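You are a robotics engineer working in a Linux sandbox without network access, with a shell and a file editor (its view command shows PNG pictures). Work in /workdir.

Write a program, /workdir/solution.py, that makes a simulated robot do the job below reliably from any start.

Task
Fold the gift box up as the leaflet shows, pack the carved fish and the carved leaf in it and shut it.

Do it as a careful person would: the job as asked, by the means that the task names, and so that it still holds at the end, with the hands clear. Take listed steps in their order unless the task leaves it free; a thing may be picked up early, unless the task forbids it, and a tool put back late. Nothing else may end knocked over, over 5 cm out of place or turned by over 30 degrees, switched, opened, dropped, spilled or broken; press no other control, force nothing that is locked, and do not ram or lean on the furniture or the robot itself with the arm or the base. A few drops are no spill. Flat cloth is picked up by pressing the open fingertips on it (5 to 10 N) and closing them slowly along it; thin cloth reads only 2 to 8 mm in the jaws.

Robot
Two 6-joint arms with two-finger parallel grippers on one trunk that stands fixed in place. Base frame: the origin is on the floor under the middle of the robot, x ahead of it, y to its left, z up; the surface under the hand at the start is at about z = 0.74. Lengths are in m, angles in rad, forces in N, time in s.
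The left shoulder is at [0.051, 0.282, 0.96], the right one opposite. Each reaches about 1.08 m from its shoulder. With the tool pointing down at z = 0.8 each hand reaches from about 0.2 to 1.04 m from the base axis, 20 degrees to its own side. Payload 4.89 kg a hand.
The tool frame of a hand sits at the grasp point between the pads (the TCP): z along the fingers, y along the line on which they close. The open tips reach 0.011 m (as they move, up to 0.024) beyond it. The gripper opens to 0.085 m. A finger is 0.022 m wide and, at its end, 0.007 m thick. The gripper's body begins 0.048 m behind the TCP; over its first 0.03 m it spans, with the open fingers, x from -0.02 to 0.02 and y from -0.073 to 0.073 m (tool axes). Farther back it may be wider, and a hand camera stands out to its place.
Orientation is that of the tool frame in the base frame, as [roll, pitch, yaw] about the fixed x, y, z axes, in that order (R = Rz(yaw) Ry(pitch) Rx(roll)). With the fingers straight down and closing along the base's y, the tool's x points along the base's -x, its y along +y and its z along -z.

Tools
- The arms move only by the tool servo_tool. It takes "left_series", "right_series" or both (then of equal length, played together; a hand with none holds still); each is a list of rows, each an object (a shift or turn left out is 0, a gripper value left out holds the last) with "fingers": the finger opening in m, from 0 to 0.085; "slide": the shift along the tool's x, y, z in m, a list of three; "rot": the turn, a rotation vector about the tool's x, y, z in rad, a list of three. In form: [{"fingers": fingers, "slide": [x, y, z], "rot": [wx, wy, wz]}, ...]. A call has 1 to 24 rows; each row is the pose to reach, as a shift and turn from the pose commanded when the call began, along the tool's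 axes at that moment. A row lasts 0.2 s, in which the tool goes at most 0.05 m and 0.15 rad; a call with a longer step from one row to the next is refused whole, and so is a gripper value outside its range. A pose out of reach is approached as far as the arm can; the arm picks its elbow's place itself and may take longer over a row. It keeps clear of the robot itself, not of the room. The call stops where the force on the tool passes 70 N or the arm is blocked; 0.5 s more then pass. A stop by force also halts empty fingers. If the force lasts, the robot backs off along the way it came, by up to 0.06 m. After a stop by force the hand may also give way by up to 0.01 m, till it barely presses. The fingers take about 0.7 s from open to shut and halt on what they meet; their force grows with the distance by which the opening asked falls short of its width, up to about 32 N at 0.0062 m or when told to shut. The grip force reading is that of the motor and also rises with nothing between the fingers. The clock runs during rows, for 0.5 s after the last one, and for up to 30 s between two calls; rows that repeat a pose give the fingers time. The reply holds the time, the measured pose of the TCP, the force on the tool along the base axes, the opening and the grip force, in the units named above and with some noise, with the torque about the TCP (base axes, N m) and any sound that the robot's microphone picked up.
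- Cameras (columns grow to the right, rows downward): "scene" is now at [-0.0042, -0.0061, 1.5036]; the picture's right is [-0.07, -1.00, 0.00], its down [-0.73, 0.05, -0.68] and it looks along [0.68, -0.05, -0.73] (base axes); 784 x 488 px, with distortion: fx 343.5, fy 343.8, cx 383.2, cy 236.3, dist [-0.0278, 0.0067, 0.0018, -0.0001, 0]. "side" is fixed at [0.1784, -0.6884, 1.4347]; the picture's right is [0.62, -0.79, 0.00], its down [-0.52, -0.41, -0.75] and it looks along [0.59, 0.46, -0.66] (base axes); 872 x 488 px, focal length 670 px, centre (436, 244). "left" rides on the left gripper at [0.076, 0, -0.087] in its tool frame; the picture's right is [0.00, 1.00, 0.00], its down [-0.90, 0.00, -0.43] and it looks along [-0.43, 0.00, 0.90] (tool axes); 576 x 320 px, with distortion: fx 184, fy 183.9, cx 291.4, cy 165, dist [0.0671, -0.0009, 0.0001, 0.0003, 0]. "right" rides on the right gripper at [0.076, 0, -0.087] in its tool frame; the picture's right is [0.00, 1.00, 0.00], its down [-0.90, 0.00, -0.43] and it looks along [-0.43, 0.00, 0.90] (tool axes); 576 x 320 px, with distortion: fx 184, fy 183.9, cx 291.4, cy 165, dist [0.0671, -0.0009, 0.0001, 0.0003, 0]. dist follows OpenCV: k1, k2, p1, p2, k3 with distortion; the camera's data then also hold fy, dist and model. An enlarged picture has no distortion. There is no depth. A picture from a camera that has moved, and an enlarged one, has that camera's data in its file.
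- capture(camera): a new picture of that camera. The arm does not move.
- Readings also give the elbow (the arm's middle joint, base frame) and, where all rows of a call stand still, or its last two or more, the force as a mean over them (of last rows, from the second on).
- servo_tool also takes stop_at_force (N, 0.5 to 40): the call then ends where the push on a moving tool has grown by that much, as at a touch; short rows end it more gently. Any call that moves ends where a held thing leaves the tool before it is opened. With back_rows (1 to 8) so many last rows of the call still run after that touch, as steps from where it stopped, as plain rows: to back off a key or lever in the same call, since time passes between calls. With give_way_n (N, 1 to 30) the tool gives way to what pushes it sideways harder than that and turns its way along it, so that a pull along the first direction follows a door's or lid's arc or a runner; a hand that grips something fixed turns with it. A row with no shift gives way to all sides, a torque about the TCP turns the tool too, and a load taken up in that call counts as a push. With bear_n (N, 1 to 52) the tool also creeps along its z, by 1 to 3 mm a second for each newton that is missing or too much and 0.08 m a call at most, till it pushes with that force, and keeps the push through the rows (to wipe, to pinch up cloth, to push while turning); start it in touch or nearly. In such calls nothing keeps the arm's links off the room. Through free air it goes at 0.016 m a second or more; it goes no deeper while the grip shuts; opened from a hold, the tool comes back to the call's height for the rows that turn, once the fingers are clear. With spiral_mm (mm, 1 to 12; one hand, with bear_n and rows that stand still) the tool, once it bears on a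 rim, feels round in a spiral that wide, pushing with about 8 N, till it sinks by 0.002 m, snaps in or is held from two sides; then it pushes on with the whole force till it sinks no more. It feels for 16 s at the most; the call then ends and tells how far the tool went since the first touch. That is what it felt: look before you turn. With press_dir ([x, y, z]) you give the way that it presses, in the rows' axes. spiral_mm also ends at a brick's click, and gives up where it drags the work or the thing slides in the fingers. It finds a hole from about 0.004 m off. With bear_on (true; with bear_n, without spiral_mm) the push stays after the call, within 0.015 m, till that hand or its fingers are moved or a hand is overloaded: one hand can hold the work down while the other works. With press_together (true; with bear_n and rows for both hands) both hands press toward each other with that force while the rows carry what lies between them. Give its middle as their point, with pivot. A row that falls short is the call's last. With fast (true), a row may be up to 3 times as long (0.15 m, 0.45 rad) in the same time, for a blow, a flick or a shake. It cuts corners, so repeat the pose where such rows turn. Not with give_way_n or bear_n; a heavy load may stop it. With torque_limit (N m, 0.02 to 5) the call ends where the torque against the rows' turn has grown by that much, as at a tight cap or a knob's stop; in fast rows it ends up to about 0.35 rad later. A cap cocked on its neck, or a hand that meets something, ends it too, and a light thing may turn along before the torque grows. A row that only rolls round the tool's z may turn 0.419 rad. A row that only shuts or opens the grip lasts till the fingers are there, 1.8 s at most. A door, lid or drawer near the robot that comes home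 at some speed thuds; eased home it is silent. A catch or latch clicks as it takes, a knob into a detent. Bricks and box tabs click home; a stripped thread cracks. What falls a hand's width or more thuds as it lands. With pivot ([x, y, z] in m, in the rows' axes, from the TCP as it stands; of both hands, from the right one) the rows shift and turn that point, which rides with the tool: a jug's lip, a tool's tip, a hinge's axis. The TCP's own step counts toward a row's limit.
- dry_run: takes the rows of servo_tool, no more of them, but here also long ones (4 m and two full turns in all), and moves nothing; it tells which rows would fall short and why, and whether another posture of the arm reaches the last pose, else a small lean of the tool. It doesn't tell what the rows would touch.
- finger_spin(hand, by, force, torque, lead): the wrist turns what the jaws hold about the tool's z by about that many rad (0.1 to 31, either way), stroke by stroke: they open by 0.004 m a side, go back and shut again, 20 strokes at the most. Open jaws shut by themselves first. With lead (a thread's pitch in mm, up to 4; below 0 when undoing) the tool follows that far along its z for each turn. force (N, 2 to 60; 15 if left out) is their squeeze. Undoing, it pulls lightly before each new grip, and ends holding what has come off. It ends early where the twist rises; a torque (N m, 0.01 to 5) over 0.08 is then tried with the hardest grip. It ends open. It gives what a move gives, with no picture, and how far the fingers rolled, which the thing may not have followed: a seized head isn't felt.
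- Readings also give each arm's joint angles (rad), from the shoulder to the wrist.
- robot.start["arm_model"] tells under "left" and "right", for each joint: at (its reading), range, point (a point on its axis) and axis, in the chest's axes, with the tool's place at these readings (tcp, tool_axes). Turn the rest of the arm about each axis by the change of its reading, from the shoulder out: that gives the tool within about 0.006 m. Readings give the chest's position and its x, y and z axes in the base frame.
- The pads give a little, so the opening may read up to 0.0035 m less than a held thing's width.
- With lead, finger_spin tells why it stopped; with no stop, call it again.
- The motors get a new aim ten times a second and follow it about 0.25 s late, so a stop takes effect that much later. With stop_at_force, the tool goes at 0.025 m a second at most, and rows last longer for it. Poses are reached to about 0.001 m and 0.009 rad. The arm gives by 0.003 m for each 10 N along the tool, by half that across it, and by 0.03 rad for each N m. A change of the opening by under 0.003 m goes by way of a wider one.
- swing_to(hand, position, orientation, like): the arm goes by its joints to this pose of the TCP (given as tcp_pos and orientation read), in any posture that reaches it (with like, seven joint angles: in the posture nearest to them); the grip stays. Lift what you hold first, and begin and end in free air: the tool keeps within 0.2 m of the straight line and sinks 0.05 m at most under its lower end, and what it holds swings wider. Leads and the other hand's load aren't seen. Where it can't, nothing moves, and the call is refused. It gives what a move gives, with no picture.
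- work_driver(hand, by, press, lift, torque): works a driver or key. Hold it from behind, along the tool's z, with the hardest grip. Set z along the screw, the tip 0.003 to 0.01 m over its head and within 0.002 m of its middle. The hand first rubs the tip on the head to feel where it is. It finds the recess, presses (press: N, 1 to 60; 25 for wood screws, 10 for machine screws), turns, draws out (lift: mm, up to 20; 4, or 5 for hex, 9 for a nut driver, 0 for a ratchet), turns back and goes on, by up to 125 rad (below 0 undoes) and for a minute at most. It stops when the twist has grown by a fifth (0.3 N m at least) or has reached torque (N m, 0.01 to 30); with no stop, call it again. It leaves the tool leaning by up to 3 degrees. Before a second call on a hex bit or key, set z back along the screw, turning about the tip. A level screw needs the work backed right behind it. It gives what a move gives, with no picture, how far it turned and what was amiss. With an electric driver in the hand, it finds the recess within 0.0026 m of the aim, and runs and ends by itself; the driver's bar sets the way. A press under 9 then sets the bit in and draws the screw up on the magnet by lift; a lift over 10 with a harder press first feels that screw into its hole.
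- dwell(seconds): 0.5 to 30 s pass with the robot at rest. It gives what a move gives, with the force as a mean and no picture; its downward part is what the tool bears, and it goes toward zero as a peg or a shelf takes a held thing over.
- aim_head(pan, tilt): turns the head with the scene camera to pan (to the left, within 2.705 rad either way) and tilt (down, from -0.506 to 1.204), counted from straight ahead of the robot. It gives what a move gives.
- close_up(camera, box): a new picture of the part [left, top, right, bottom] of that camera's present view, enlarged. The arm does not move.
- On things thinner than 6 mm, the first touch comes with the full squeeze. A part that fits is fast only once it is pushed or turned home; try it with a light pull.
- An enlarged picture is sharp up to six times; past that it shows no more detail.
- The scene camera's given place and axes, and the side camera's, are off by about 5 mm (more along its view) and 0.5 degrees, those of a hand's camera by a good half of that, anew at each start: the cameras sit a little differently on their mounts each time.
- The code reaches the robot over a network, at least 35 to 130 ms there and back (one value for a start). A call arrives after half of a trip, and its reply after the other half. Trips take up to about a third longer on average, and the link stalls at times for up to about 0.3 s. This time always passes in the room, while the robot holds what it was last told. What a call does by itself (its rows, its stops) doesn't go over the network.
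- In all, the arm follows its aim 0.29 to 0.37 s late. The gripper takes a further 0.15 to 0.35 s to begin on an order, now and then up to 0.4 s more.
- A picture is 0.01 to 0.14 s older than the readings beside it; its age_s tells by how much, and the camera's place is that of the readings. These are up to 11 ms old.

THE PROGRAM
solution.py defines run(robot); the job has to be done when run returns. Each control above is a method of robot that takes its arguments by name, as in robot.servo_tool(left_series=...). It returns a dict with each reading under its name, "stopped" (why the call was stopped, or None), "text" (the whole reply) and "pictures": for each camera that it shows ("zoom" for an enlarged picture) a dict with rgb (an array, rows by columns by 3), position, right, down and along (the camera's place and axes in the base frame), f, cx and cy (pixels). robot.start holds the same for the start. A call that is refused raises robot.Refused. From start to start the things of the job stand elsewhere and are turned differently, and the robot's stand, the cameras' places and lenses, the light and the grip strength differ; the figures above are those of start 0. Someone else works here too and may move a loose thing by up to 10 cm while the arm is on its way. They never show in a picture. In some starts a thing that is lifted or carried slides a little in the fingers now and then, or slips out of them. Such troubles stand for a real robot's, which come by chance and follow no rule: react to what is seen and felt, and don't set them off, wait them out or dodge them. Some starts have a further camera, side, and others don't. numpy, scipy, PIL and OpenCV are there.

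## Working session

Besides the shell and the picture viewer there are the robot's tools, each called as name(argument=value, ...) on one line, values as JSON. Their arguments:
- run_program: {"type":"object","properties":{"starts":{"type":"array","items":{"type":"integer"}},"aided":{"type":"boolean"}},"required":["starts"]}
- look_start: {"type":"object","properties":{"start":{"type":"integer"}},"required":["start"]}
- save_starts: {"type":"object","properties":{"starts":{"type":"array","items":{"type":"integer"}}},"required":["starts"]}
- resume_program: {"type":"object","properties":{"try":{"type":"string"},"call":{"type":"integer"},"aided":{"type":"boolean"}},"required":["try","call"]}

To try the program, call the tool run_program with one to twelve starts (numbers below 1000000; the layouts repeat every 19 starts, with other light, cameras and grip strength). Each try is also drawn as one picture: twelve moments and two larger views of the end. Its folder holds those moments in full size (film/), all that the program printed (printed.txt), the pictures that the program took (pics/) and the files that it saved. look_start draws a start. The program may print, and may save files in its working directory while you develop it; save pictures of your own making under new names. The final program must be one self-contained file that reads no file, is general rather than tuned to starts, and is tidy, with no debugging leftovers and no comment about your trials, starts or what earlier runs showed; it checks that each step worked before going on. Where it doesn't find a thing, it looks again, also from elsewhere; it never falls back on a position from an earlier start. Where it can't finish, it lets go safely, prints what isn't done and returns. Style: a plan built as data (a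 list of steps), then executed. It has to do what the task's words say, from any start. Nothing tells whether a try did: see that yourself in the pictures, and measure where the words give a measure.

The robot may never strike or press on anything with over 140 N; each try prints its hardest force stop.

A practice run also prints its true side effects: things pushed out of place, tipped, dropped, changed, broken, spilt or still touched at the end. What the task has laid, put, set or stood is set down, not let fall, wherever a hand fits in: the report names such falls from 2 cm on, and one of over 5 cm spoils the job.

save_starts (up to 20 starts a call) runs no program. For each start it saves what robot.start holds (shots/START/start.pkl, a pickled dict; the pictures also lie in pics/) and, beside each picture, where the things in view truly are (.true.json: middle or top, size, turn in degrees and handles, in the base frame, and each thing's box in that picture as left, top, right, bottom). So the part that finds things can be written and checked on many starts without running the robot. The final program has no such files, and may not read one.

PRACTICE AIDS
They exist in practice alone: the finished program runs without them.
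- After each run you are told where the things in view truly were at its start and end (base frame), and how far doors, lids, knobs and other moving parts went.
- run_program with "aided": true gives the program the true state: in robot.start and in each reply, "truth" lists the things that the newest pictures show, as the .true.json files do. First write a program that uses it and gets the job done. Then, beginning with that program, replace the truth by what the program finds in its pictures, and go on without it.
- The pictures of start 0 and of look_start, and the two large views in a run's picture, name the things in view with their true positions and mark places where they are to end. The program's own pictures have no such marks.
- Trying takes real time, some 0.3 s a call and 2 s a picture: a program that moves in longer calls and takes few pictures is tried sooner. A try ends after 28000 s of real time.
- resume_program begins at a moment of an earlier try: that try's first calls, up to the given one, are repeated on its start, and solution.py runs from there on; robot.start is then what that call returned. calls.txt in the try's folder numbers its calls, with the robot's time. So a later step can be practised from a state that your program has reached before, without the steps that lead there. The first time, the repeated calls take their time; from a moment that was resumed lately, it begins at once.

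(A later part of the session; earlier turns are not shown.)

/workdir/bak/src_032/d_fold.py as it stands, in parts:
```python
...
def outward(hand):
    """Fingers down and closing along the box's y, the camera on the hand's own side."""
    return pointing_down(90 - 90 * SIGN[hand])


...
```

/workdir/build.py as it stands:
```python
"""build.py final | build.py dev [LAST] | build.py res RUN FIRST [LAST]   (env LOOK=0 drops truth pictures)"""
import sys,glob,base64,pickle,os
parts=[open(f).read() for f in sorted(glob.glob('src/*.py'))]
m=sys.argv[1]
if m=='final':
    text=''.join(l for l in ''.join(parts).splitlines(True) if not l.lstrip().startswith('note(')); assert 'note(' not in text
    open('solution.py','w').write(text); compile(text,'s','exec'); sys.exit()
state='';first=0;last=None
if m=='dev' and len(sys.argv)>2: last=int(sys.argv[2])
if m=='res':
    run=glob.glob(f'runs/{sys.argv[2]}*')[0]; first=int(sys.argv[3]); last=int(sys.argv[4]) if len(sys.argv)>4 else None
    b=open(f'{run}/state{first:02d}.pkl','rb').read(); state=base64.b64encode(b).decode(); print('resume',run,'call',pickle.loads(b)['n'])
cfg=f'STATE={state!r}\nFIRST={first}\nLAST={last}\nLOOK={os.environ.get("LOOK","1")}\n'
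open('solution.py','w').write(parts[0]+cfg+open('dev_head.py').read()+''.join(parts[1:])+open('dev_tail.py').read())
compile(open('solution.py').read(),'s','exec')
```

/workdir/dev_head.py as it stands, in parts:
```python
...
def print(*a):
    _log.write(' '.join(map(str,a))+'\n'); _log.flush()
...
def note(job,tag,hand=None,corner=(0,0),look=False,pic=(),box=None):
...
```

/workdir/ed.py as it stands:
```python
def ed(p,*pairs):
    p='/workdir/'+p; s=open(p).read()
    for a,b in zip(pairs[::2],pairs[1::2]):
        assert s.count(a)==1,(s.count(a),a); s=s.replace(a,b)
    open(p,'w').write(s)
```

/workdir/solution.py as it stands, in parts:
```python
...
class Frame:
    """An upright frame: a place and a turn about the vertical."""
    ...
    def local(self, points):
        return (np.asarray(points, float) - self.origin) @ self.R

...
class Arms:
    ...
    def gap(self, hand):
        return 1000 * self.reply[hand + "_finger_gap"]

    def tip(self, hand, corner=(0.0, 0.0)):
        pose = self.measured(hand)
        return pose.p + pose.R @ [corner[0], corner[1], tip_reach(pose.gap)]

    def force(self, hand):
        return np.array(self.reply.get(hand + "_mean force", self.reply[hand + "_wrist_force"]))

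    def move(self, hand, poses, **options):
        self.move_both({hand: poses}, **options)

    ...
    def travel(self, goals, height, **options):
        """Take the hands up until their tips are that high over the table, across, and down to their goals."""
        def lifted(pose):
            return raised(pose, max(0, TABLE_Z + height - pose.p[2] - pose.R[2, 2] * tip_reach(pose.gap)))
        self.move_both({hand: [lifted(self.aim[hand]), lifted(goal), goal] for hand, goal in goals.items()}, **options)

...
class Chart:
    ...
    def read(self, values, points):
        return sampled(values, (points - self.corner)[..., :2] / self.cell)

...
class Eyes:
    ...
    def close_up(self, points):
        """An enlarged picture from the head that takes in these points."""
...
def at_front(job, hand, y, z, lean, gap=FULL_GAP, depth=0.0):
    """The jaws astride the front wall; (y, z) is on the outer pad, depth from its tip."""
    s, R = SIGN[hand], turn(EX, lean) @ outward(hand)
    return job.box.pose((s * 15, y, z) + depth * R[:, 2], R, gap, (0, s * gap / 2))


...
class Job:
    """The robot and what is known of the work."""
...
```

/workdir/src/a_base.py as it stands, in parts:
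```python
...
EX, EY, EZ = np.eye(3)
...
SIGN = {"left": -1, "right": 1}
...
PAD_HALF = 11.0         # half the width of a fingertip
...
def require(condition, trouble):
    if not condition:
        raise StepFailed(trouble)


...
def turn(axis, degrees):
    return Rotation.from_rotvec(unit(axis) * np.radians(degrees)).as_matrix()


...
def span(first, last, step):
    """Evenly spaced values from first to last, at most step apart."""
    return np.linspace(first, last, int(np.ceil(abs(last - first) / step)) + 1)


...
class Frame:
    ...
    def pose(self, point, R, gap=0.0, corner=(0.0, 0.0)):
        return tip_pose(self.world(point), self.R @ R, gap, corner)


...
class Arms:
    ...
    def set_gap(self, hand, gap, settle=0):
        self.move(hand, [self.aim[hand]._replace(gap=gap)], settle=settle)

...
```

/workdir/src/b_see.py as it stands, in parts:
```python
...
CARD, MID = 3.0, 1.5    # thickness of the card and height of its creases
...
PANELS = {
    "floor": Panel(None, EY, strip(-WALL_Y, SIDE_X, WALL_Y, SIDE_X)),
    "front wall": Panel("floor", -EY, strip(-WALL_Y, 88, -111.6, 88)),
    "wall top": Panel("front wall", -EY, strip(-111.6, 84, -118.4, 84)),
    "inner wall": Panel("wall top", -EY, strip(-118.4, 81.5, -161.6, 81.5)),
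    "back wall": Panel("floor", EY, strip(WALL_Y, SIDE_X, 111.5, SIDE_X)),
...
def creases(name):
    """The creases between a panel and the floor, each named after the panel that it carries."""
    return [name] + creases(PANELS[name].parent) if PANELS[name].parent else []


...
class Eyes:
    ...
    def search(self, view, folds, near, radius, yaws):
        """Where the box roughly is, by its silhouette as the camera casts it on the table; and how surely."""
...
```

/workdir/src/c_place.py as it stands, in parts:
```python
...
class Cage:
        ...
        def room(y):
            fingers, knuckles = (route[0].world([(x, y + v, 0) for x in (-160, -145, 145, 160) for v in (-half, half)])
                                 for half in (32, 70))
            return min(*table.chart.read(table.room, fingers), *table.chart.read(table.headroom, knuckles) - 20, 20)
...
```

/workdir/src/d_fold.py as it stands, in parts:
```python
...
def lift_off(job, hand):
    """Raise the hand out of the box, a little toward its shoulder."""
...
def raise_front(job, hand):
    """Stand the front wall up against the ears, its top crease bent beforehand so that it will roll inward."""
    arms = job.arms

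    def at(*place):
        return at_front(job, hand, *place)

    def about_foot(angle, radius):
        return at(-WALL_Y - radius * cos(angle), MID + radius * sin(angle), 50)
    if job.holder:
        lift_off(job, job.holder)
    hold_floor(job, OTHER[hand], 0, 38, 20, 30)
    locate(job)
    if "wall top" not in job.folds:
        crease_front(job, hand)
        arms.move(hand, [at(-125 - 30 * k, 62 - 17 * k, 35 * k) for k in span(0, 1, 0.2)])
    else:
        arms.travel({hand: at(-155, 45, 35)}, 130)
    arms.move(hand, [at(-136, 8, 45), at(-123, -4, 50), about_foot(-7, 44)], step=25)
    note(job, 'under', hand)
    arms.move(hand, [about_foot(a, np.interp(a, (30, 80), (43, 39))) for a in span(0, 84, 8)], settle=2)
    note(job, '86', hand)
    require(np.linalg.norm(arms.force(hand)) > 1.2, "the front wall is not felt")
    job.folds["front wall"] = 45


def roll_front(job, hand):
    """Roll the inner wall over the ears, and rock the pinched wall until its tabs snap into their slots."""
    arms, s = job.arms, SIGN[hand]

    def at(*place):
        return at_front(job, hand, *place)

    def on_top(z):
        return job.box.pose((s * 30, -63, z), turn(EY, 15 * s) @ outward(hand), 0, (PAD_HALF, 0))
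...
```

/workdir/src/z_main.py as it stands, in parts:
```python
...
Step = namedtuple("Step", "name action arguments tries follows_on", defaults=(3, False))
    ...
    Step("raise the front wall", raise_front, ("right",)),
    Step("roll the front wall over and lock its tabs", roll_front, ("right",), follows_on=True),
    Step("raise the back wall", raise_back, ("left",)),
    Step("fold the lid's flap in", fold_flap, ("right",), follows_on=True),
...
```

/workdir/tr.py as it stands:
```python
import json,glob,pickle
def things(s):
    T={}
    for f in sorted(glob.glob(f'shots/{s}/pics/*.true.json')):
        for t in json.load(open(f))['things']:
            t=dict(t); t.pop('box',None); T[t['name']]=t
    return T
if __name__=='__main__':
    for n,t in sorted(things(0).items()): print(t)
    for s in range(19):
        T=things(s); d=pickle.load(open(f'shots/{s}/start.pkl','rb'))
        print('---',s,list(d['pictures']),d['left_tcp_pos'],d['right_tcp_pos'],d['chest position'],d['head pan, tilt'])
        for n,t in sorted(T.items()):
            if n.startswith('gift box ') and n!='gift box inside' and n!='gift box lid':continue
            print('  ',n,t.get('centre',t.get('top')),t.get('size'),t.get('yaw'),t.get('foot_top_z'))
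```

resume_program(try="038_start1019", call=121, aided=true)

```text
start 1019: the program ran to its end; ended at 283 s after 13 calls; force stops 0; side effects: none; picture: runs/042_start1019/film.png
truly, at the start (base frame, m): gift box middle [0.692, -0.074, 0.741], turned 140.0 degrees; carved fish middle [0.708, 0.321, 0.758], turned 111.0 degrees; gift box inside top [0.691, -0.075, 0.743], turned 140.0 degrees; carved leaf middle [0.63, 0.289, 0.758], turned 111.0 degrees; gift box back wall middle [0.635, -0.142, 0.741], turned to -0.0 degrees (shut 90.0, open 0.0); gift box lid middle [0.58, -0.206, 0.741], turned to -0.0 degrees (shut 90.0, open 0.0); gift box right back ear middle [0.552, -0.071, 0.741], turned to 0.0 degrees (shut 90.0, open 0.0); gift box right lid wing middle [0.503, -0.144, 0.741], turned to 0.0 degrees (shut 90.0, open 0.0); gift box lid flap middle [0.529, -0.267, 0.741], turned to 0.0 degrees (shut 90.0, open 0.0); gift box left lid wing middle [0.654, -0.272, 0.741], turned to 0.0 degrees (shut 90.0, open 0.0); gift box left back ear middle [0.718, -0.212, 0.741], turned to 0.0 degrees (shut 90.0, open 0.0); gift box right side middle [0.609, -0.003, 0.741], turned to 0.0 degrees (shut 90.0, open 0.0); gift box left side middle [0.776, -0.144, 0.741], turned to -0.0 degrees (shut 90.0, open 0.0); duster middle [0.686, 0.499, 0.758], its own corners [[0.747, 0.562, 0.741], [0.788, 0.443, 0.753], [0.56, 0.438, 0.741], [0.644, 0.606, 0.741]], 34% lying open; gift box front wall middle [0.75, -0.005, 0.741], turned to -0.0 degrees (shut 90.0, open 0.0); gift box right front ear middle [0.668, 0.067, 0.741], turned to -0.0 degrees (shut 90.0, open 0.0)
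truly, at the end (base frame, m): gift box middle [0.627, -0.028, 0.742], turned -90.0 degrees; carved fish middle [0.708, 0.321, 0.758], turned 111.0 degrees; gift box inside top [0.628, -0.028, 0.743], turned -90.0 degrees; carved leaf middle [0.63, 0.289, 0.758], turned 111.0 degrees; duster middle [0.686, 0.499, 0.758], its own corners [[0.747, 0.562, 0.741], [0.788, 0.443, 0.753], [0.56, 0.438, 0.741], [0.644, 0.606, 0.741]], 34% lying open; order board middle [0.668, 0.305, 0.744], turned 111.0 degrees; gift box right side middle [0.627, -0.115, 0.764], turned to 88.3 degrees (shut 90.0, open 0.0)
truly, parts that move: gift box back wall turns from 90 (shut) to 0 (open) degrees: -0 at the start, -0 to -0 on the way, -0 at the end; gift box lid turns from 90 (shut) to 0 (open) degrees: -0 at the start, -0 to -0 on the way, 0 at the end; gift box right back ear turns from 90 (shut) to 0 (open) degrees: 0 at the start, 0 to 92.3 on the way, 92.3 at the end; gift box right lid wing turns from 90 (shut) to 0 (open) degrees: 0 at the start, 0 to 0.1 on the way, 0.1 at the end; gift box lid flap turns from 90 (shut) to 0 (open) degrees: 0 at the start, 0 to 0 on the way, 0 at the end; gift box left lid wing turns from 90 (shut) to 0 (open) degrees: 0 at the start, 0 to 0 on the way, 0 at the end; gift box left back ear turns from 90 (shut) to 0 (open) degrees: 0 at the start, 0 to 91.4 on the way, 91.4 at the end; gift box right side turns from 90 (shut) to 0 (open) degrees: 0 at the start, 0 to 88.3 on the way, 88.3 at the end
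[('right side', 88.3)] []
[ 29.22912715 -63.61886683  48.86720622] [-5.31 -1.21 28.11]
[('right side', 88.3)] []
[-47.2746819  -62.44870253  48.54875058] [-3.89  0.43 27.67]
[('right side', 88.3)] []
```

```bash
cd /workdir && python3 - <<'E'
import glob
parts=[open(f).read() for f in sorted(glob.glob('src/*.py'))]
open('solution.py','w').write('note=lambda *a,**k:0\n'+''.join(parts)+'''
def run(robot):
    np.set_printoptions(precision=1,suppress=True)
    job=Job(robot); job.holder='left'
    job.box=Frame((628,-27,740),-90); hand='right'; s=1; arms=job.arms
    def tr(r): return [(t['name'][9:],t['now']) for t in r.get('truth',[]) if 'now' in t and ('wall' in t['name'] or 'side' in t['name'])]
    def show(tag):
        print(tag,round(arms.gap(hand),1),job.box.local(arms.tip(hand)),arms.force(hand)@job.box.R,tr(arms.reply),[l for l in arms.reply['text'].split('\\n') if 'heard' in l])
    r=robot.capture(camera='left'); print(tr(r))
    r=robot.close_up(camera='left',box=[200,40,500,240]); print(tr(r))
    def at(*place): return at_front(job, hand, *place)
    arms.travel({hand: at(-76,9,0,30)},85,settle=1); show('astride')
    for g in (20,16,13,10,7,0,26):
        arms.move(hand,[at(-68-max(g-10,0)/2,9,0,max(g,10))._replace(gap=g)],settle=3); show(g)
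    r=robot.close_up(camera='left',box=[200,40,500,240]); print(tr(r))
''')
E
```

```text
(no output)
```

resume_program(try="038_start1019", call=113, aided=true)

```text
start 1019: the program ran to its end; ended at 258 s after 11 calls; force stops 0; side effects: gift box is still touched; picture: runs/043_start1019/film.png
truly, at the start (base frame, m): gift box middle [0.692, -0.074, 0.741], turned 140.0 degrees; carved fish middle [0.708, 0.321, 0.758], turned 111.0 degrees; gift box inside top [0.691, -0.075, 0.743], turned 140.0 degrees; carved leaf middle [0.63, 0.289, 0.758], turned 111.0 degrees; gift box back wall middle [0.635, -0.142, 0.741], turned to -0.0 degrees (shut 90.0, open 0.0); gift box lid middle [0.58, -0.206, 0.741], turned to -0.0 degrees (shut 90.0, open 0.0); gift box right back ear middle [0.552, -0.071, 0.741], turned to 0.0 degrees (shut 90.0, open 0.0); gift box right lid wing middle [0.503, -0.144, 0.741], turned to 0.0 degrees (shut 90.0, open 0.0); gift box lid flap middle [0.529, -0.267, 0.741], turned to 0.0 degrees (shut 90.0, open 0.0); gift box left lid wing middle [0.654, -0.272, 0.741], turned to 0.0 degrees (shut 90.0, open 0.0); gift box left back ear middle [0.718, -0.212, 0.741], turned to 0.0 degrees (shut 90.0, open 0.0); gift box right side middle [0.609, -0.003, 0.741], turned to 0.0 degrees (shut 90.0, open 0.0); gift box left side middle [0.776, -0.144, 0.741], turned to -0.0 degrees (shut 90.0, open 0.0); duster middle [0.686, 0.499, 0.758], its own corners [[0.747, 0.562, 0.741], [0.788, 0.443, 0.753], [0.56, 0.438, 0.741], [0.644, 0.606, 0.741]], 34% lying open; gift box front wall middle [0.75, -0.005, 0.741], turned to -0.0 degrees (shut 90.0, open 0.0); gift box right front ear middle [0.668, 0.067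, 0.741], turned to -0.0 degrees (shut 90.0, open 0.0)
truly, at the end (base frame, m): gift box middle [0.626, -0.03, 0.741], turned -90.0 degrees; carved fish middle [0.708, 0.321, 0.758], turned 111.0 degrees; gift box inside top [0.628, -0.03, 0.743], turned -90.0 degrees; carved leaf middle [0.63, 0.289, 0.758], turned 111.0 degrees; gift box inner wall middle [0.566, -0.031, 0.766], turned to 99.4 degrees (shut 90.0, open 0.0); gift box front wall middle [0.559, -0.031, 0.764], turned to 89.4 degrees (shut 90.0, open 0.0); gift box wall top middle [0.562, -0.031, 0.787], turned to 79.6 degrees (shut 90.0, open 0.0); gift box right front ear middle [0.563, -0.089, 0.765], turned to 89.6 degrees (shut 90.0, open 0.0); gift box back wall middle [0.715, -0.03, 0.741], turned to 0.2 degrees (shut 90.0, open 0.0); gift box right back ear middle [0.689, -0.092, 0.764], turned to 92.3 degrees (shut 90.0, open 0.0); gift box left back ear middle [0.688, 0.031, 0.764], turned to 91.4 degrees (shut 90.0, open 0.0); gift box left front ear middle [0.562, 0.028, 0.765], turned to 89.6 degrees (shut 90.0, open 0.0); gift box right side middle [0.626, -0.118, 0.764], turned to 88.6 degrees (shut 90.0, open 0.0); gift box left side middle [0.625, 0.057, 0.764], turned to 88.6 degrees (shut 90.0, open 0.0); gift box lid middle [0.799, -0.029, 0.742], turned to -0.1 degrees (shut 90.0, open 0.0); gift box right lid wing middle [0.803, -0.128, 0.742], turned to 0.1 degrees (shut 90.0, open 0.0)
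truly, parts that move: gift box back wall turns from 90 (shut) to 0 (open) degrees: -0 at the start, -0.3 to 0.3 on the way, 0.2 at the end; gift box lid turns from 90 (shut) to 0 (open) degrees: -0 at the start, -0.1 to 0.2 on the way, -0.1 at the end; gift box right back ear turns from 90 (shut) to 0 (open) degrees: 0 at the start, -78.9 to 172 on the way, 92.3 at the end; gift box right lid wing turns from 90 (shut) to 0 (open) degrees: 0 at the start, 0 to 0.1 on the way, 0.1 at the end; gift box lid flap turns from 90 (shut) to 0 (open) degrees: 0 at the start, 0 to 0 on the way, -0 at the end; gift box left lid wing turns from 90 (shut) to 0 (open) degrees: 0 at the start, 0 to 0.1 on the way, 0 at the end; gift box left back ear turns from 90 (shut) to 0 (open) degrees: 0 at the start, -78.9 to 172 on the way, 91.4 at the end; gift box right side turns from 90 (shut) to 0 (open) degrees: 0 at the start, 0 to 161.3 on the way, 88.6 at the end
[('back wall', 0.2), ('right side', 88.3), ('left side', 88.3), ('inner wall', 107.5), ('wall top', 70.0), ('front wall', 89.6)]
[('back wall', 0.2), ('right side', 88.3), ('left side', 88.3), ('inner wall', 107.5), ('wall top', 70.0), ('front wall', 89.6)]
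astride 30.3 [ 13.6 -62.7   8.2] [-0.2  0.7 -1.4] [('inner wall', 107.3), ('front wall', 89.6), ('wall top', 70.0), ('back wall', 0.2), ('right side', 88.3), ('left side', 88.3)] []
20 19.7 [ 13.8 -64.1   8. ] [-0.1 -0.   0. ] [('inner wall', 107.3), ('front wall', 89.6), ('wall top', 70.0), ('back wall', 0.2), ('right side', 88.3), ('left side', 88.3)] []
16 15.7 [ 14.7 -64.1   8.7] [-0.  -0.   0.3] [('inner wall', 107.2), ('front wall', 89.6), ('wall top', 70.0), ('back wall', 0.2), ('right side', 88.3), ('left side', 88.3)] []
13 12.9 [ 14.4 -64.    8.6] [-0.1 -0.  -0.1] [('inner wall', 107.1), ('front wall', 89.6), ('wall top', 70.0), ('back wall', 0.2), ('right side', 88.3), ('left side', 88.3)] []
10 11.1 [ 14.3 -64.6   8.2] [ 0.1 -0.5  0.3] [('inner wall', 107.2), ('front wall', 89.7), ('wall top', 70.0), ('back wall', 0.2), ('right side', 88.3), ('left side', 88.3)] []
7 9.2 [ 14.4 -65.6   8.2] [ 1.  -3.5  0.4] [('inner wall', 108.6), ('front wall', 89.9), ('wall top', 71.6), ('back wall', 0.2), ('right side', 88.4), ('left side', 88.4)] []
0 9.2 [ 14.4 -65.5   8.1] [ 0.9 -3.9  0. ] [('inner wall', 108.2), ('front wall', 90.0), ('wall top', 72.0), ('back wall', 0.2), ('right side', 88.4), ('left side', 88.4)] []
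26 25.5 [ 15.2 -64.7   8.8] [ 0.1  0.1 -0.4] [('inner wall', 99.4), ('front wall', 89.4), ('wall top', 79.5), ('back wall', 0.2), ('right side', 88.6), ('left side', 88.6)] []
[('inner wall', 99.4), ('front wall', 89.4), ('wall top', 79.6), ('back wall', 0.2), ('right side', 88.6), ('left side', 88.6)]
```

```bash
cd /workdir
awk '/== 11/{f=1;next} f{print}' runs/034_start13/log.txt | sed -E "s/array//g; s/ +/ /g; s/\[ /[/g" | cut -c1-260 | head -30; echo; awk '/== 11/{f=1;next} f{print} /== 13/{exit}' runs/037_start13/log.txt | sed -E "s/array//g; s/ +/ /g; s/\[ /[/g" | cut -c1-200; python3 - <<'E'
from tr import things
import numpy as np
for s in range(19):
    T=things(s); 
    print(s,{k[:12]:(np.round(1000*np.array(v['centre'][:2])).astype(int).tolist(),v.get('yaw')) for k,v in T.items() if k in('carved fish','carved leaf','order board','duster')})
print(T['carved fish'],T['carved leaf'],list(T))
E
```

```text
[133 267s] locate 720 d[-0.7 -2.2] -0.3: box[-0.1 0.6 1. ] 0.2/0 BW36 FLAP61 RW43
 see fish 0.68 [558. 85.6 759. ] -44
 see fish 0.93 [551.2 90.8 759. ] -50
[139 278s] gripped 9.0: l tip[-246.5 11.1 12.3] F[-0. -0.1 -0. ] g41.4 box[0.6 2.8 1. ] 0.5/0 BW36 LW43
 >> 140 ['stopped in row 7 (left hand): the held thing left the tool; the commanded pose is now the measured one']
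FAILED pack the fish StepFailed('a move was stopped in row 7 (left hand): the held thing left the tool; the commanded pose is now the measured one') stow(job, hand, name, x)
[140 280s] failed: l tip[-155.9 8.1 62.6] F[0.6 0.1 0.1] g0.0 r tip[266.2 -18.1 247.3] F[0.3 0.6 -0.7] g85.0 box[0.6 2.8 1. ] 0.5/0 BW36 LW43
Not done: pack the fish a move was stopped in row 7 (left hand): the held thing left the tool; the commanded pose is now the measured one
[142 280s] end: box[0.6 2.8 1. ] 0.5/0 BW36 LW43

[141 276s] locate 715 715 [-0.1 -0. ] d[-0.1 -0. ] -0.0: fish[-243. 8. 18.] leaf[-304. 66. 18.] box[0.5 3. 1. ] 0.6/0 BW35 FLAP56 RW44
 see fish 0.62 [553.4 80.7 759. ] -38
 see fish 0.92 [552.2 89.9 759. ] -50
[144 281s] packed? [-291.7 -43.4 19. ] [-201. 50.4 19. ]: fish[-243. 8. 18.] leaf[-304. 66. 18.] box[0.6 3. 1. ] 0.6/0 BW35 FLAP56 LW44
 >> 147 ["stopped in row 8 (left hand): the force on the tool changed by as much as was asked; the commanded pose now lies on the row's line, as far along as the tool got"]
[149 290s] gripped 8.7: l tip[-235.3 13.1 12.3] F[0. -0. 0.2] g41.7 fish[-241. 7. 19.] leaf[-304. 66. 18.] box[0.6 3. 1. ] 0.6/0 BW35 LW44
[151 294s] locate 710 5 [126. -158.6] d[-0. -0.3] 0.0: fish[32. -9. 73.] leaf[-304. 66. 18.] box[0.6 3. 1. ] 0.6/0 BW35 RW44
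 see fish 0.73 [502.6 -180.8 814. ] -40
[152 294s] carried [3.3 18.6 0. ]: l tip[37. -1.3 67. ] F[0.4 0.1 0.4] g41.7 fish[32. -9. 73.] leaf[-304. 67. 18.] box[0.6 3.3 1. ] 0.6/0 BW35 RW44
 >> 155 ["stopped in row 9 (left hand): the force on the tool changed by as much as was asked; the commanded pose now lies on the row's line, as far along as the tool got"]
[155 302s] down: l tip[40. 19.2 6.2] F[0.8 -0.4 0.9] g41.7 fish[36. 11. 12.] leaf[-304. 67. 18.] box[0.6 3.3 1. ] 0.6/0 BW35 RW44
 see fish 0.93 [522.8 -185.6 753. ] -34
[159 306s] packed? [-4.8 -45.4 13. ] [67.4 60.3 13. ]: fish[36. 11. 12.] leaf[-304. 67. 18.] box[0.6 3.3 1. ] 0.6/0 BW35 FLAP56 LW44 RW44
[159 306s] == 12 pack the fish (494): fish[36. 11. 12.] leaf[-304. 67. 18.] box[0.6 3.3 1. ] 0.6/0 BW35 FLAP56 LW44 RW44
[161 311s] locate 680 680 [-0. 0.2] d[-0. 0.2] -0.0: fish[36. 11. 12.] leaf[-304. 67. 18.] box[0.6 3.3 1. ] 0.6/0 BW35 FLAP56 RW44
 see leaf 0.87 [619.3 145.2 759. ] -48
 see leaf 0.94 [616.5 144. 759. ] -52
[164 315s] packed? [-343.2 25.9 19. ] [-262.5 105.8 19. ]: fish[36. 11. 12.] leaf[-304. 66. 18.] box[0.6 3.1 1. ] 0.6/0 BW35 FLAP56 LW44 RW44
 >> 167 ["stopped in row 8 (left hand): the force on the tool changed by as much as was asked; the commanded pose now lies on the row's line, as far along as the tool got"]
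[169 324s] gripped 8.8: l tip[-296.7 69.9 11.5] F[-0.2 0. 0.1] g50.0 fish[36. 11. 12.] leaf[-302. 64. 18.] box[0.6 3.1 1. ] 0.6/0 BW35 LW44 RW44
[171 328s] locate 675 675 [0.2 -0.2] d[0.2 -0.2] -0.1: fish[36. 11. 12.] leaf[-42. -7. 76.] box[0.6 3.1 1. ] 0.6/0 BW35 LW44
 see leaf 0.71 [515.6 -107.7 816.1] -36
[172 328s] carried [4.2 10.5 0. ]: l tip[-38.5 -0.3 69.1] F[-0.2 0.2 -0.2] g50.0 fish[36. 11. 12.] leaf[-43. -7. 76.] box[0.4 3.3 1. ] 0.7/0 BW35 LW44
 >> 175 ["stopped in row 9 (left hand): the force on the tool changed by as much as was asked; the commanded pose now lies on the row's line, as far along as the tool got"]
[175 335s] down: l tip[-33.5 10.9 5.3] F[-0.2 0.6 0.2] g50.0 fish[36. 11. 12.] leaf[-37. 4. 12.] box[0.4 3.3 1. ] 0.7/0 BW35 LW44
 see leaf 0.94 [524.4 -113.1 753. ] -36
[179 340s] packed? [-65.9 -44.3 13. ] [-4.3 51.9 13. ]: fish[36. 11. 12.] leaf[-37. 4. 12.] box[0.4 3.3 1. ] 0.7/0 BW35 FLAP56 LW44 RW44
[179 340s] == 13 pack the leaf (536): fish[36. 11. 12.] leaf[-37. 4. 12.] box[0.4 3.3 1. ] 0.7/0 BW35 FLAP56 LW44 RW44
0 {'carved fish': ([705, 243], -173.0), 'carved leaf': ([717, 160], -173.0), 'order board': ([710, 201], -173.0), 'duster': ([636, 449], None)}
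1 {'carved fish': ([633, 214], -175.0), 'carved leaf': ([641, 130], -175.0), 'order board': ([636, 172], -175.0), 'duster': ([686, 349], None)}
2 {'carved fish': ([675, 96], -63.0), 'carved leaf': ([748, 136], -63.0), 'order board': ([712, 115], -63.0), 'duster': ([686, 349], None)}
3 {'carved fish': ([669, 130], 151.0), 'carved leaf': ([630, 56], 151.0), 'order board': ([649, 93], 151.0), 'duster': ([636, 349], None)}
4 {'carved fish': ([748, 141], -138.0), 'carved leaf': ([805, 79], -138.0), 'duster': ([586, 349], None), 'order board': ([776, 109], -138.0)}
5 {'carved fish': ([797, 194], -149.0), 'carved leaf': ([842, 123], -149.0)}
6 {'carved fish': ([623, 59], -6.0), 'carved leaf': ([631, 143], -6.0), 'duster': ([686, 349], None), 'order board': ([628, 101], -6.0)}
7 {'carved fish': ([581, 277], 93.0), 'carved leaf': ([497, 271], 93.0), 'duster': ([586, 449], None), 'order board': ([539, 275], 93.0)}
8 {'carved fish': ([702, 144], -96.0), 'carved leaf': ([785, 136], -96.0), 'order board': ([743, 139], -96.0), 'duster': ([686, 349], None)}
9 {'carved fish': ([635, 179], -81.0), 'carved leaf': ([718, 194], -81.0), 'order board': ([677, 185], -81.0), 'duster': ([686, 399], None)}
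10 {'carved fish': ([676, 267], 177.0), 'carved leaf': ([673, 183], 177.0), 'order board': ([673, 225], 177.0), 'duster': ([636, 449], None)}
11 {'carved fish': ([656, 84], -175.0), 'carved leaf': ([665, 0], -175.0), 'duster': ([636, 299], None), 'order board': ([660, 42], -175.0)}
12 {'carved fish': ([708, 320], 111.0), 'carved leaf': ([630, 288], 111.0), 'duster': ([686, 499], None), 'order board': ([668, 305], 111.0)}
13 {'carved fish': ([552, 91], -51.0), 'carved leaf': ([617, 145], -51.0), 'duster': ([586, 349], None)}
14 {'carved fish': ([605, 177], -19.0), 'carved leaf': ([631, 257], -19.0), 'order board': ([619, 217], -19.0), 'duster': ([636, 449], None)}
15 {'carved fish': ([698, 180], -111.0), 'carved leaf': ([777, 151], -111.0), 'duster': ([686, 399], None), 'order board': ([737, 165], -111.0)}
16 {'carved fish': ([701, 79], -4.0), 'carved leaf': ([705, 163], -4.0), 'order board': ([704, 121], -4.0), 'duster': ([686, 399], None)}
17 {'carved fish': ([748, 296], -149.0), 'carved leaf': ([793, 225], -149.0), 'duster': ([586, 499], None), 'order board': ([770, 260], -149.0)}
18 {'carved fish': ([627, 278], -104.0), 'carved leaf': ([709, 258], -104.0), 'order board': ([668, 267], -104.0), 'duster': ([686, 499], None)}
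{'name': 'carved fish', 'centre': [0.627, 0.278, 0.758], 'size': [0.11, 0.041, 0.019], 'yaw': -104.0, 'tilt': 0, 'foot_top_z': [0.749, 0.768]} {'name': 'carved leaf', 'centre': [0.709, 0.258, 0.758], 'size': [0.109, 0.05, 0.018], 'yaw': -104.0, 'tilt': 0, 'foot_top_z': [0.749, 0.767]} ['gift box', 'carved fish', 'gift box inside', 'carved leaf', 'order board', 'duster', 'gift box left side', 'gift box right front ear', 'orange t-shirt', 'gift box left front ear', 'gift box inner wall', 'gift box wall top', 'gift box left back ear', 'gift box front wall', 'gift box right side', 'gift box left lid wing']
```

```bash
cd /workdir && ./S 038; python3 - <<'E'
import glob,re
import numpy as np
for f in sorted(glob.glob('runs/03[3-9]*/log.txt')):
    L=open(f).read().split('\n'); out=[]
    for l in L:
        m=re.search(r' d\[\s*(\S+)\s+(\S+?)\s*\] (\S+):',l)
        if m and (np.hypot(float(m[1]),float(m[2]))>9 or abs(float(m[3]))>3): out.append(re.sub(r'\{.*\}','',l)[:70])
    n=sum('survey' in l for l in L); s=sum('see fish' in l for l in L),sum('see leaf' in l for l in L)
    c=[re.search(r'carried (\[.*?\])',l)[1] for l in L if 'carried [' in l]
    print(f[5:-8],n,s,c,out)
E
for d in runs/038*; do echo $d $(ls $d/pics/*scene.png | wc -l) $(ls $d/pics/*left.png | wc -l) $(wc -l < $d/calls.txt); done
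```

```text
18:29:23
## runs/038_start1008
      8 Could not pack the fish: the fish is not in the jaws.
      1 Not done: pack the fish; pack the leaf; hold the tray; lower the lid; tuck the wings in; tuck the flap in and shut the lid.
## runs/038_start1009
      1 The box is folded, packed and shut.
## runs/038_start1010
      1 The box is folded, packed and shut.
## runs/038_start1011
      1 The box is folded, packed and shut.
## runs/038_start1012
      1 The box is folded, packed and shut.
## runs/038_start1014
      1 The box is folded, packed and shut.
## runs/038_start1018
      1 The box is folded, packed and shut.
## runs/038_start1019
      1 Could not roll the front wall over and lock its tabs: the tabs did not click into their slots.
      3 Could not raise the front wall: the front wall is not felt.
      1 Not done: raise the front wall; roll the front wall over and lock its tabs; raise the back wall; fold the lid's flap in; fold the lid's wings in; pack the fish; pack the 
## runs/038_start1025
      1 The box is folded, packed and shut.
## runs/038_start1026
      1 The box is folded, packed and shut.
033_start0 3 (0, 0) [] []
033_start13 2 (0, 0) [] ['[59 123s] locate 45 d[ -1.2 -16. ] -4.8: box[ 52.2 -18.6   2. ] -4.2/0']
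033_start6 2 (0, 0) [] ['[6 9s] survey [715, 800, 925]  d[ 1.6 14.2] -0.1: box[ 2.2 14.5  1. ] ', '[59 124s] locate 45 d[ 5.5 -2.2] -8.9: box[ 45.3 -12.6   2. ] -9.6/0 L']
034_start1 2 (0, 0) [] ['[6 9s] survey [880, 440, 870]  d[-9.5  3.1] -0.5: box[-8.3  1.2  1. ] ']
034_start12 3 (4, 4) ['[ -7.1 -10.1   0. ]', '[-3.8 -6.2  0. ]'] ['[6 9s] survey [635, 425, 670]  d[12.6  7.6] 0.2: box[13.7  7.6  1. ] 0']
034_start13 2 (2, 0) [] []
034_start6 2 (0, 0) [] ['[6 9s] survey [735, 845, 925]  d[ 1.6 14.2] -0.1: box[ 2.2 14.5  1. ] ']
035_start18 0 (0, 0) [] []
036_start20 2 (18, 0) ['[-0.3 -4.8  0. ]'] []
036_start21 2 (18, 0) ['[10.4 18.   0. ]'] []
036_start22 2 (38, 0) ['[-1.1 -6.5  0. ]'] []
036_start23 2 (4, 4) ['[-1.2 -5.   0. ]', '[ 1.  -2.5  0. ]'] []
036_start24 2 (4, 4) ['[ 0.9 -2.7  0. ]', '[2.8 0.5 0. ]'] ['[6 10s] survey [835, 820, 1070]  d[ 0.4 13.5] 0.0:  box[-0.5 14.7  1. ']
036_start25 2 (24, 0) ['[ -4.8 -12.3   0. ]', '[ -5.4 -11.6   0. ]', '[ -5.3 -11.    0. ]', '[ -5.  -13.3   0. ]', '[ -2.9 -11.7   0. ]', '[ -6.3 -12.7   0. ]', '[ -5.5 -10.7   0. ]', '[-4.3 -8.   0. ]'] []
036_start26 2 (18, 0) ['[ 0.5 -5.5  0. ]'] ['[6 9s] survey [610, 810, 885]  d[15.   5.6] 0.1:  box[15.   3.3  1. ] ']
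036_start30 2 (6, 4) ['[ 0.3 -4.3  0. ]', '[ 1.6 -1.4  0. ]'] ['[6 9s] survey [695, 795, 875]  d[-0.8 12.5] 0.3:  box[-0.4 12.3  1. ] ']
037_start13 2 (4, 4) ['[ 3.3 18.6  0. ]', '[ 4.2 10.5  0. ]'] []
037_start19 3 (4, 4) ['[-7.7 -7.3  0. ]', '[-4.5 -7.2  0. ]'] ['[6 9s] survey [635, 475, 1020]  d[-3.2 10.2] 0.3:  box[-2.  12.6  1. ]']
037_start27 2 (4, 4) ['[ 5.7 17.   0. ]', '[1.2 7.9 0. ]'] []
037_start28 2 (4, 4) ['[ 2.2 16.3  0. ]', '[ 2.6 12.6  0. ]'] ['[6 8s] survey [825, 735, 1120]  d[-8.9 -4.3] 0.1:  box[-8.1 -5.7  1. ]']
037_start29 2 (4, 4) ['[-5.3 -6.1  0. ]', '[-5.7 -2.7  0. ]'] ['[6 9s] survey [690, 925, 870]  d[ 8.6 -2.8] -0.3:  box[ 9.1 -3.8  1. ]']
037_start33 2 (4, 4) ['[ 4.4 14.   0. ]', '[0.9 6.  0. ]'] []
037_start34 2 (4, 4) ['[-7.6 -8.2  0. ]', '[-8.2 -4.9  0. ]'] []
037_start35 2 (4, 4) ['[ 4.1 18.1  0. ]', '[ 4.7 11.3  0. ]'] []
037_start36 3 (4, 4) ['[-4.4 -7.3  0. ]', '[-4.7 -4.7  0. ]'] []
037_start44 2 (4, 4) ['[ 1.  20.5  0. ]', '[ 2.5 12.5  0. ]'] ['[6 9s] survey [730, 900, 890]  d[-1.7 18.7] -0.1:  box[-0.4 19.4  1. ]']
039_start1019 3 (0, 0) [] []
runs/038_start1008 2 13 262
runs/038_start1009 2 12 203
runs/038_start1010 2 12 203
runs/038_start1011 2 12 205
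runs/038_start1012 2 12 205
runs/038_start1014 2 12 206
runs/038_start1018 2 12 207
runs/038_start1019 3 6 145
runs/038_start1025 2 12 213
runs/038_start1026 3 13 215
```

```bash
cd /workdir && python3 - <<'E'
from ed import ed
s=open('src/d_fold.py').read()
i=s.index('def roll_front')
s=s[:i]+'''def pinch_front(job, hand, lean):
    """The jaws shut on the doubled wall, drawing it a little outward so that the inner pad presses the harder."""
    return at_front(job, hand, -68 + PULL * min(lean, 0), 9, lean, max(job.arms.gap(hand) - 6, 10))._replace(gap=0)


def roll_front(job, hand):
    """Close the jaws on the raised flaps, so that the inner wall rolls over the ears and down."""
    arms = job.arms

    def at(*place):
        return at_front(job, hand, *place)
    arms.move(hand, [at(-70, 39, 50, gap) for gap in span(80, 42, 5.5)], settle=1)
    down = [at(-69, z, 0, gap) for z, gap in ((32, 42), (26, 38), (20, 34), (15, 30), (11, 26), (9, 26))]
    arms.move(hand, [at(-70, 39, lean, 42) for lean in span(43, 0, 8)] + down, step=4, settle=2)
    note(job, 'down', hand)
    arms.move(hand, [pinch_front(job, hand, 0)], settle=3)
    note(job, f'pinched {arms.reply[hand + "_finger_force"]}', hand)
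    require(arms.gap(hand) > 2.5 * CARD, "the inner wall is not in the jaws")


def lock_tabs(job, hand):
    """Rock the pinched wall until its tabs have slid over their slots, and press it down until both click."""
    arms, s = job.arms, SIGN[hand]

    def on_top(z):
        return job.box.pose((s * 30, -63, z), turn(EY, 15 * s) @ outward(hand), 0, (PAD_HALF, 0))

    def clicked():
        return arms.heard.count("click") >= 2
    for _ in range(16):
        for lean in (14, -5):
            arms.move(hand, [pinch_front(job, hand, lean)], settle=1)
            note(job, f'lean {lean}', hand)
        if not clicked() and arms.gap(hand) > 10.7:
            continue
        arms.move(hand, [pinch_front(job, hand, 0)], settle=1)
        arms.set_gap(hand, 26, settle=3)
        arms.travel({hand: on_top(55)}, 85, settle=1)
        arms.move(hand, [on_top(35)], step=5, settle=2)
        note(job, 'seated', hand, (PAD_HALF, 0))
        if clicked():
            break
        arms.travel({hand: at_front(job, hand, -72, 9, 0, 34)}, 85)
        arms.move(hand, [at_front(job, hand, -68, 9, 0, 10)._replace(gap=0)], settle=3)
    require(clicked(), "the tabs do not click into their slots")
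    lift_off(job, job.holder)
    lift_off(job, hand)
    job.folds = {name: 90 for name in PANELS if name.endswith(("side", "ear")) or name in creases("inner wall")}


'''
s=s.replace('''    require(np.linalg.norm(arms.force(hand)) > 1.2, "the front wall is not felt")''','''    require("front wall" in job.folds or np.linalg.norm(arms.force(hand)) > 1.2, "the front wall is not felt")''')
s=s.replace('def pinch_front','PULL = 1.0\ndef pinch_front')
open('src/d_fold.py','w').write(s)
E
python3 build.py res 037_start28 8 10
```

```text
resume runs/037_start28 call 85
```

```bash
cd /workdir && python3 - <<'E'
from ed import ed
ed('src/z_main.py','''    Step("roll the front wall over and lock its tabs", roll_front, ("right",), follows_on=True),
''','''    Step("roll the front wall over the ears", roll_front, ("right",), follows_on=True),
    Step("lock its tabs in the slots", lock_tabs, ("right",), follows_on=True),
''')
ed('build.py',"state{first:02d}","state{int(os.environ.get(\"ST\",first)):02d}")
E
python3 build.py res 037_start28 8 10
```

```text
resume runs/037_start28 call 85
```

resume_program(try="037_start28", call=85, aided=true)

```text
start 28: the program ran to its end; ended at 221 s after 20 calls; force stops 0; side effects: none; picture: runs/044_start28/film.png
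truly, at the start (base frame, m): gift box middle [0.766, -0.091, 0.741], turned -94.0 degrees; carved fish middle [0.635, 0.179, 0.758], turned -81.0 degrees; gift box inside top [0.768, -0.091, 0.743], turned -94.0 degrees; carved leaf middle [0.718, 0.194, 0.758], turned -81.0 degrees; gift box right front ear middle [0.667, -0.193, 0.741], turned to -0.0 degrees (shut 90.0, open 0.0); order board middle [0.677, 0.185, 0.744], turned -81.0 degrees; gift box inner wall middle [0.626, -0.081, 0.741], turned to 0.0 degrees (shut 90.0, open 0.0); gift box wall top middle [0.651, -0.083, 0.741], turned to -0.0 degrees (shut 90.0, open 0.0); gift box right side middle [0.758, -0.2, 0.741], turned to 0.0 degrees (shut 90.0, open 0.0); gift box front wall middle [0.677, -0.085, 0.741], turned to -0.0 degrees (shut 90.0, open 0.0); duster middle [0.686, 0.399, 0.758], its own corners [[0.747, 0.461, 0.741], [0.788, 0.343, 0.753], [0.56, 0.338, 0.741], [0.644, 0.506, 0.741]], 34% lying open; gift box left front ear middle [0.682, 0.024, 0.741], turned to -0.0 degrees (shut 90.0, open 0.0); gift box right back ear middle [0.847, -0.206, 0.741], turned to 0.0 degrees (shut 90.0, open 0.0); gift box left side middle [0.774, 0.018, 0.741], turned to 0.0 degrees (shut 90.0, open 0.0); orange t-shirt middle [0.891, 0.377, 0.783], its own corners (two of the hem, then the upper outer ends) [[0.9, 0.283, 0.744], [0.874, 0.387, 0.742], [1.019, 0.297, 0.752], [0.825, 0.312, 0.741]], the middle of its top edge [0.924, 0.487, 0.744], 12% lying open; gift box back wall middle [0.855, -0.097, 0.741], turned to -0.0 degrees (shut 90.0, open 0.0)
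truly, at the end (base frame, m): gift box middle [0.63, -0.09, 0.741], turned -90.0 degrees; carved fish middle [0.635, 0.179, 0.758], turned -81.0 degrees; gift box inside top [0.632, -0.09, 0.743], turned -90.0 degrees; carved leaf middle [0.718, 0.194, 0.758], turned -81.0 degrees; gift box left back ear middle [0.693, -0.029, 0.764], turned to 91.4 degrees (shut 90.0, open 0.0); gift box right back ear middle [0.693, -0.151, 0.764], turned to 92.5 degrees (shut 90.0, open 0.0); gift box wall top middle [0.567, -0.09, 0.786], turned to 93.7 degrees (shut 90.0, open 0.0); gift box back wall middle [0.72, -0.09, 0.742], turned to 0.1 degrees (shut 90.0, open 0.0); gift box left side middle [0.63, -0.003, 0.764], turned to 89.7 degrees (shut 90.0, open 0.0); gift box right side middle [0.63, -0.177, 0.764], turned to 89.7 degrees (shut 90.0, open 0.0); gift box inner wall middle [0.571, -0.09, 0.764], turned to 85.4 degrees (shut 90.0, open 0.0); gift box right front ear middle [0.567, -0.148, 0.764], turned to 89.6 degrees (shut 90.0, open 0.0); gift box front wall middle [0.564, -0.09, 0.764], turned to 89.4 degrees (shut 90.0, open 0.0); gift box left front ear middle [0.567, -0.032, 0.764], turned to 89.6 degrees (shut 90.0, open 0.0); gift box lid middle [0.804, -0.09, 0.742], turned to -0.1 degrees (shut 90.0, open 0.0); gift box left lid wing middle [0.806, 0.009, 0.742], turned to 0.0 degrees (shut 90.0, open 0.0)
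truly, parts that move: gift box right front ear turns from 90 (shut) to 0 (open) degrees: -0 at the start, -78.9 to 159 on the way, 89.6 at the end; gift box inner wall turns from 90 (shut) to 0 (open) degrees: 0 at the start, 0 to 110 on the way, 85.4 at the end; gift box wall top turns from 90 (shut) to 0 (open) degrees: -0 at the start, -0 to 118.1 on the way, 93.7 at the end; gift box right side turns from 90 (shut) to 0 (open) degrees: 0 at the start, -0.1 to 161.2 on the way, 89.7 at the end; gift box front wall turns from 90 (shut) to 0 (open) degrees: -0 at the start, -0 to 90.7 on the way, 89.4 at the end; gift box left front ear turns from 90 (shut) to 0 (open) degrees: -0 at the start, -78.9 to 157 on the way, 89.6 at the end; gift box right back ear turns from 90 (shut) to 0 (open) degrees: 0 at the start, -78.9 to 172 on the way, 92.5 at the end; gift box left side turns from 90 (shut) to 0 (open) degrees: 0 at the start, 0 to 161.3 on the way, 89.7 at the end
```

```bash
cd /workdir && ./L 1 . 170 | sed -E 's/LS.*FW/FW/'
```

```text
18:44:15
#### runs/044_start28
[87 191s] down: r tip[15.1 -55.4 11.7] F[-0.7 -0.1 5.3] g27.2 box[-1. -1.2 1. ] -0.1/0 FW89 WT98 IW54
[88 193s] pinched 19.9: r tip[15.1 -57.8 10.7] F[0.5 -1. 4.2] g22.7 box[-1. -1.2 1. ] -0.1/0 FW89 WT96 IW62
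[88 193s] == 8 roll the front wall over the ears (18): box[-1. -1.2 1. ] -0.1/0 FW89 WT96 IW62
[89 195s] lean 14: r tip[15. -58.4 12.9] F[-1.7 6.4 3. ] g21.2 box[-1. -1.2 1. ] -0.1/0 FW89 WT95 IW64
[90 197s] lean -5: r tip[15.2 -59.4 16.1] F[2.1 8.6 14.4] g22.0 box[-1. -1.2 1. ] -0.1/0 FW89 WT92 IW67
[91 199s] lean 14: r tip[15.1 -59.7 14.5] F[3.9 0.3 7.5] g18.4 box[-1. -1.2 1. ] -0.1/0 FW88 WT84 IW80
[92 201s] lean -5: r tip[15.1 -60.7 15.5] F[1.3 11.3 12.2] g19.3 box[-1. -1.2 1. ] -0.1/0 FW90 WT80 IW84
[93 202s] lean 14: r tip[15. -61.1 13.8] F[-3.6 3.4 8.2] g16.1 box[-1. -1.2 1. ] -0.1/0 WT76
[94 204s] lean -5: r tip[14.9 -64.5 14.5] F[0.5 3.4 11.8] g11.7 box[-1. -1.2 1. ] -0.1/0 WT68 IW110
[95 207s] lean 14: r tip[14.7 -61. 12.8] F[-0.6 8.7 5.5] g16.5 box[-1. -1.2 1. ] -0.1/0 WT72 IW106
 >> 96 ['heard: click, click']
[96 209s] lean -5: r tip[14.8 -65.1 11.1] F[4.4 3.8 4.2] g10.7 box[-1. -1.2 1. ] -0.1/0 WT81 IW99
[100 216s] seated: r tip[30.7 -62.3 46.8] F[1.1 -5.4 31. ] g0.1 box[-1. -1.2 1. ] -0.1/0 
[102 220s] == 9 lock its tabs in the slots (81): box[-1. -1.2 1. ] -0.1/0 
The box is folded, packed and shut.
[102 220s] end: box[-1. -1.2 1. ] -0.1/0 
```

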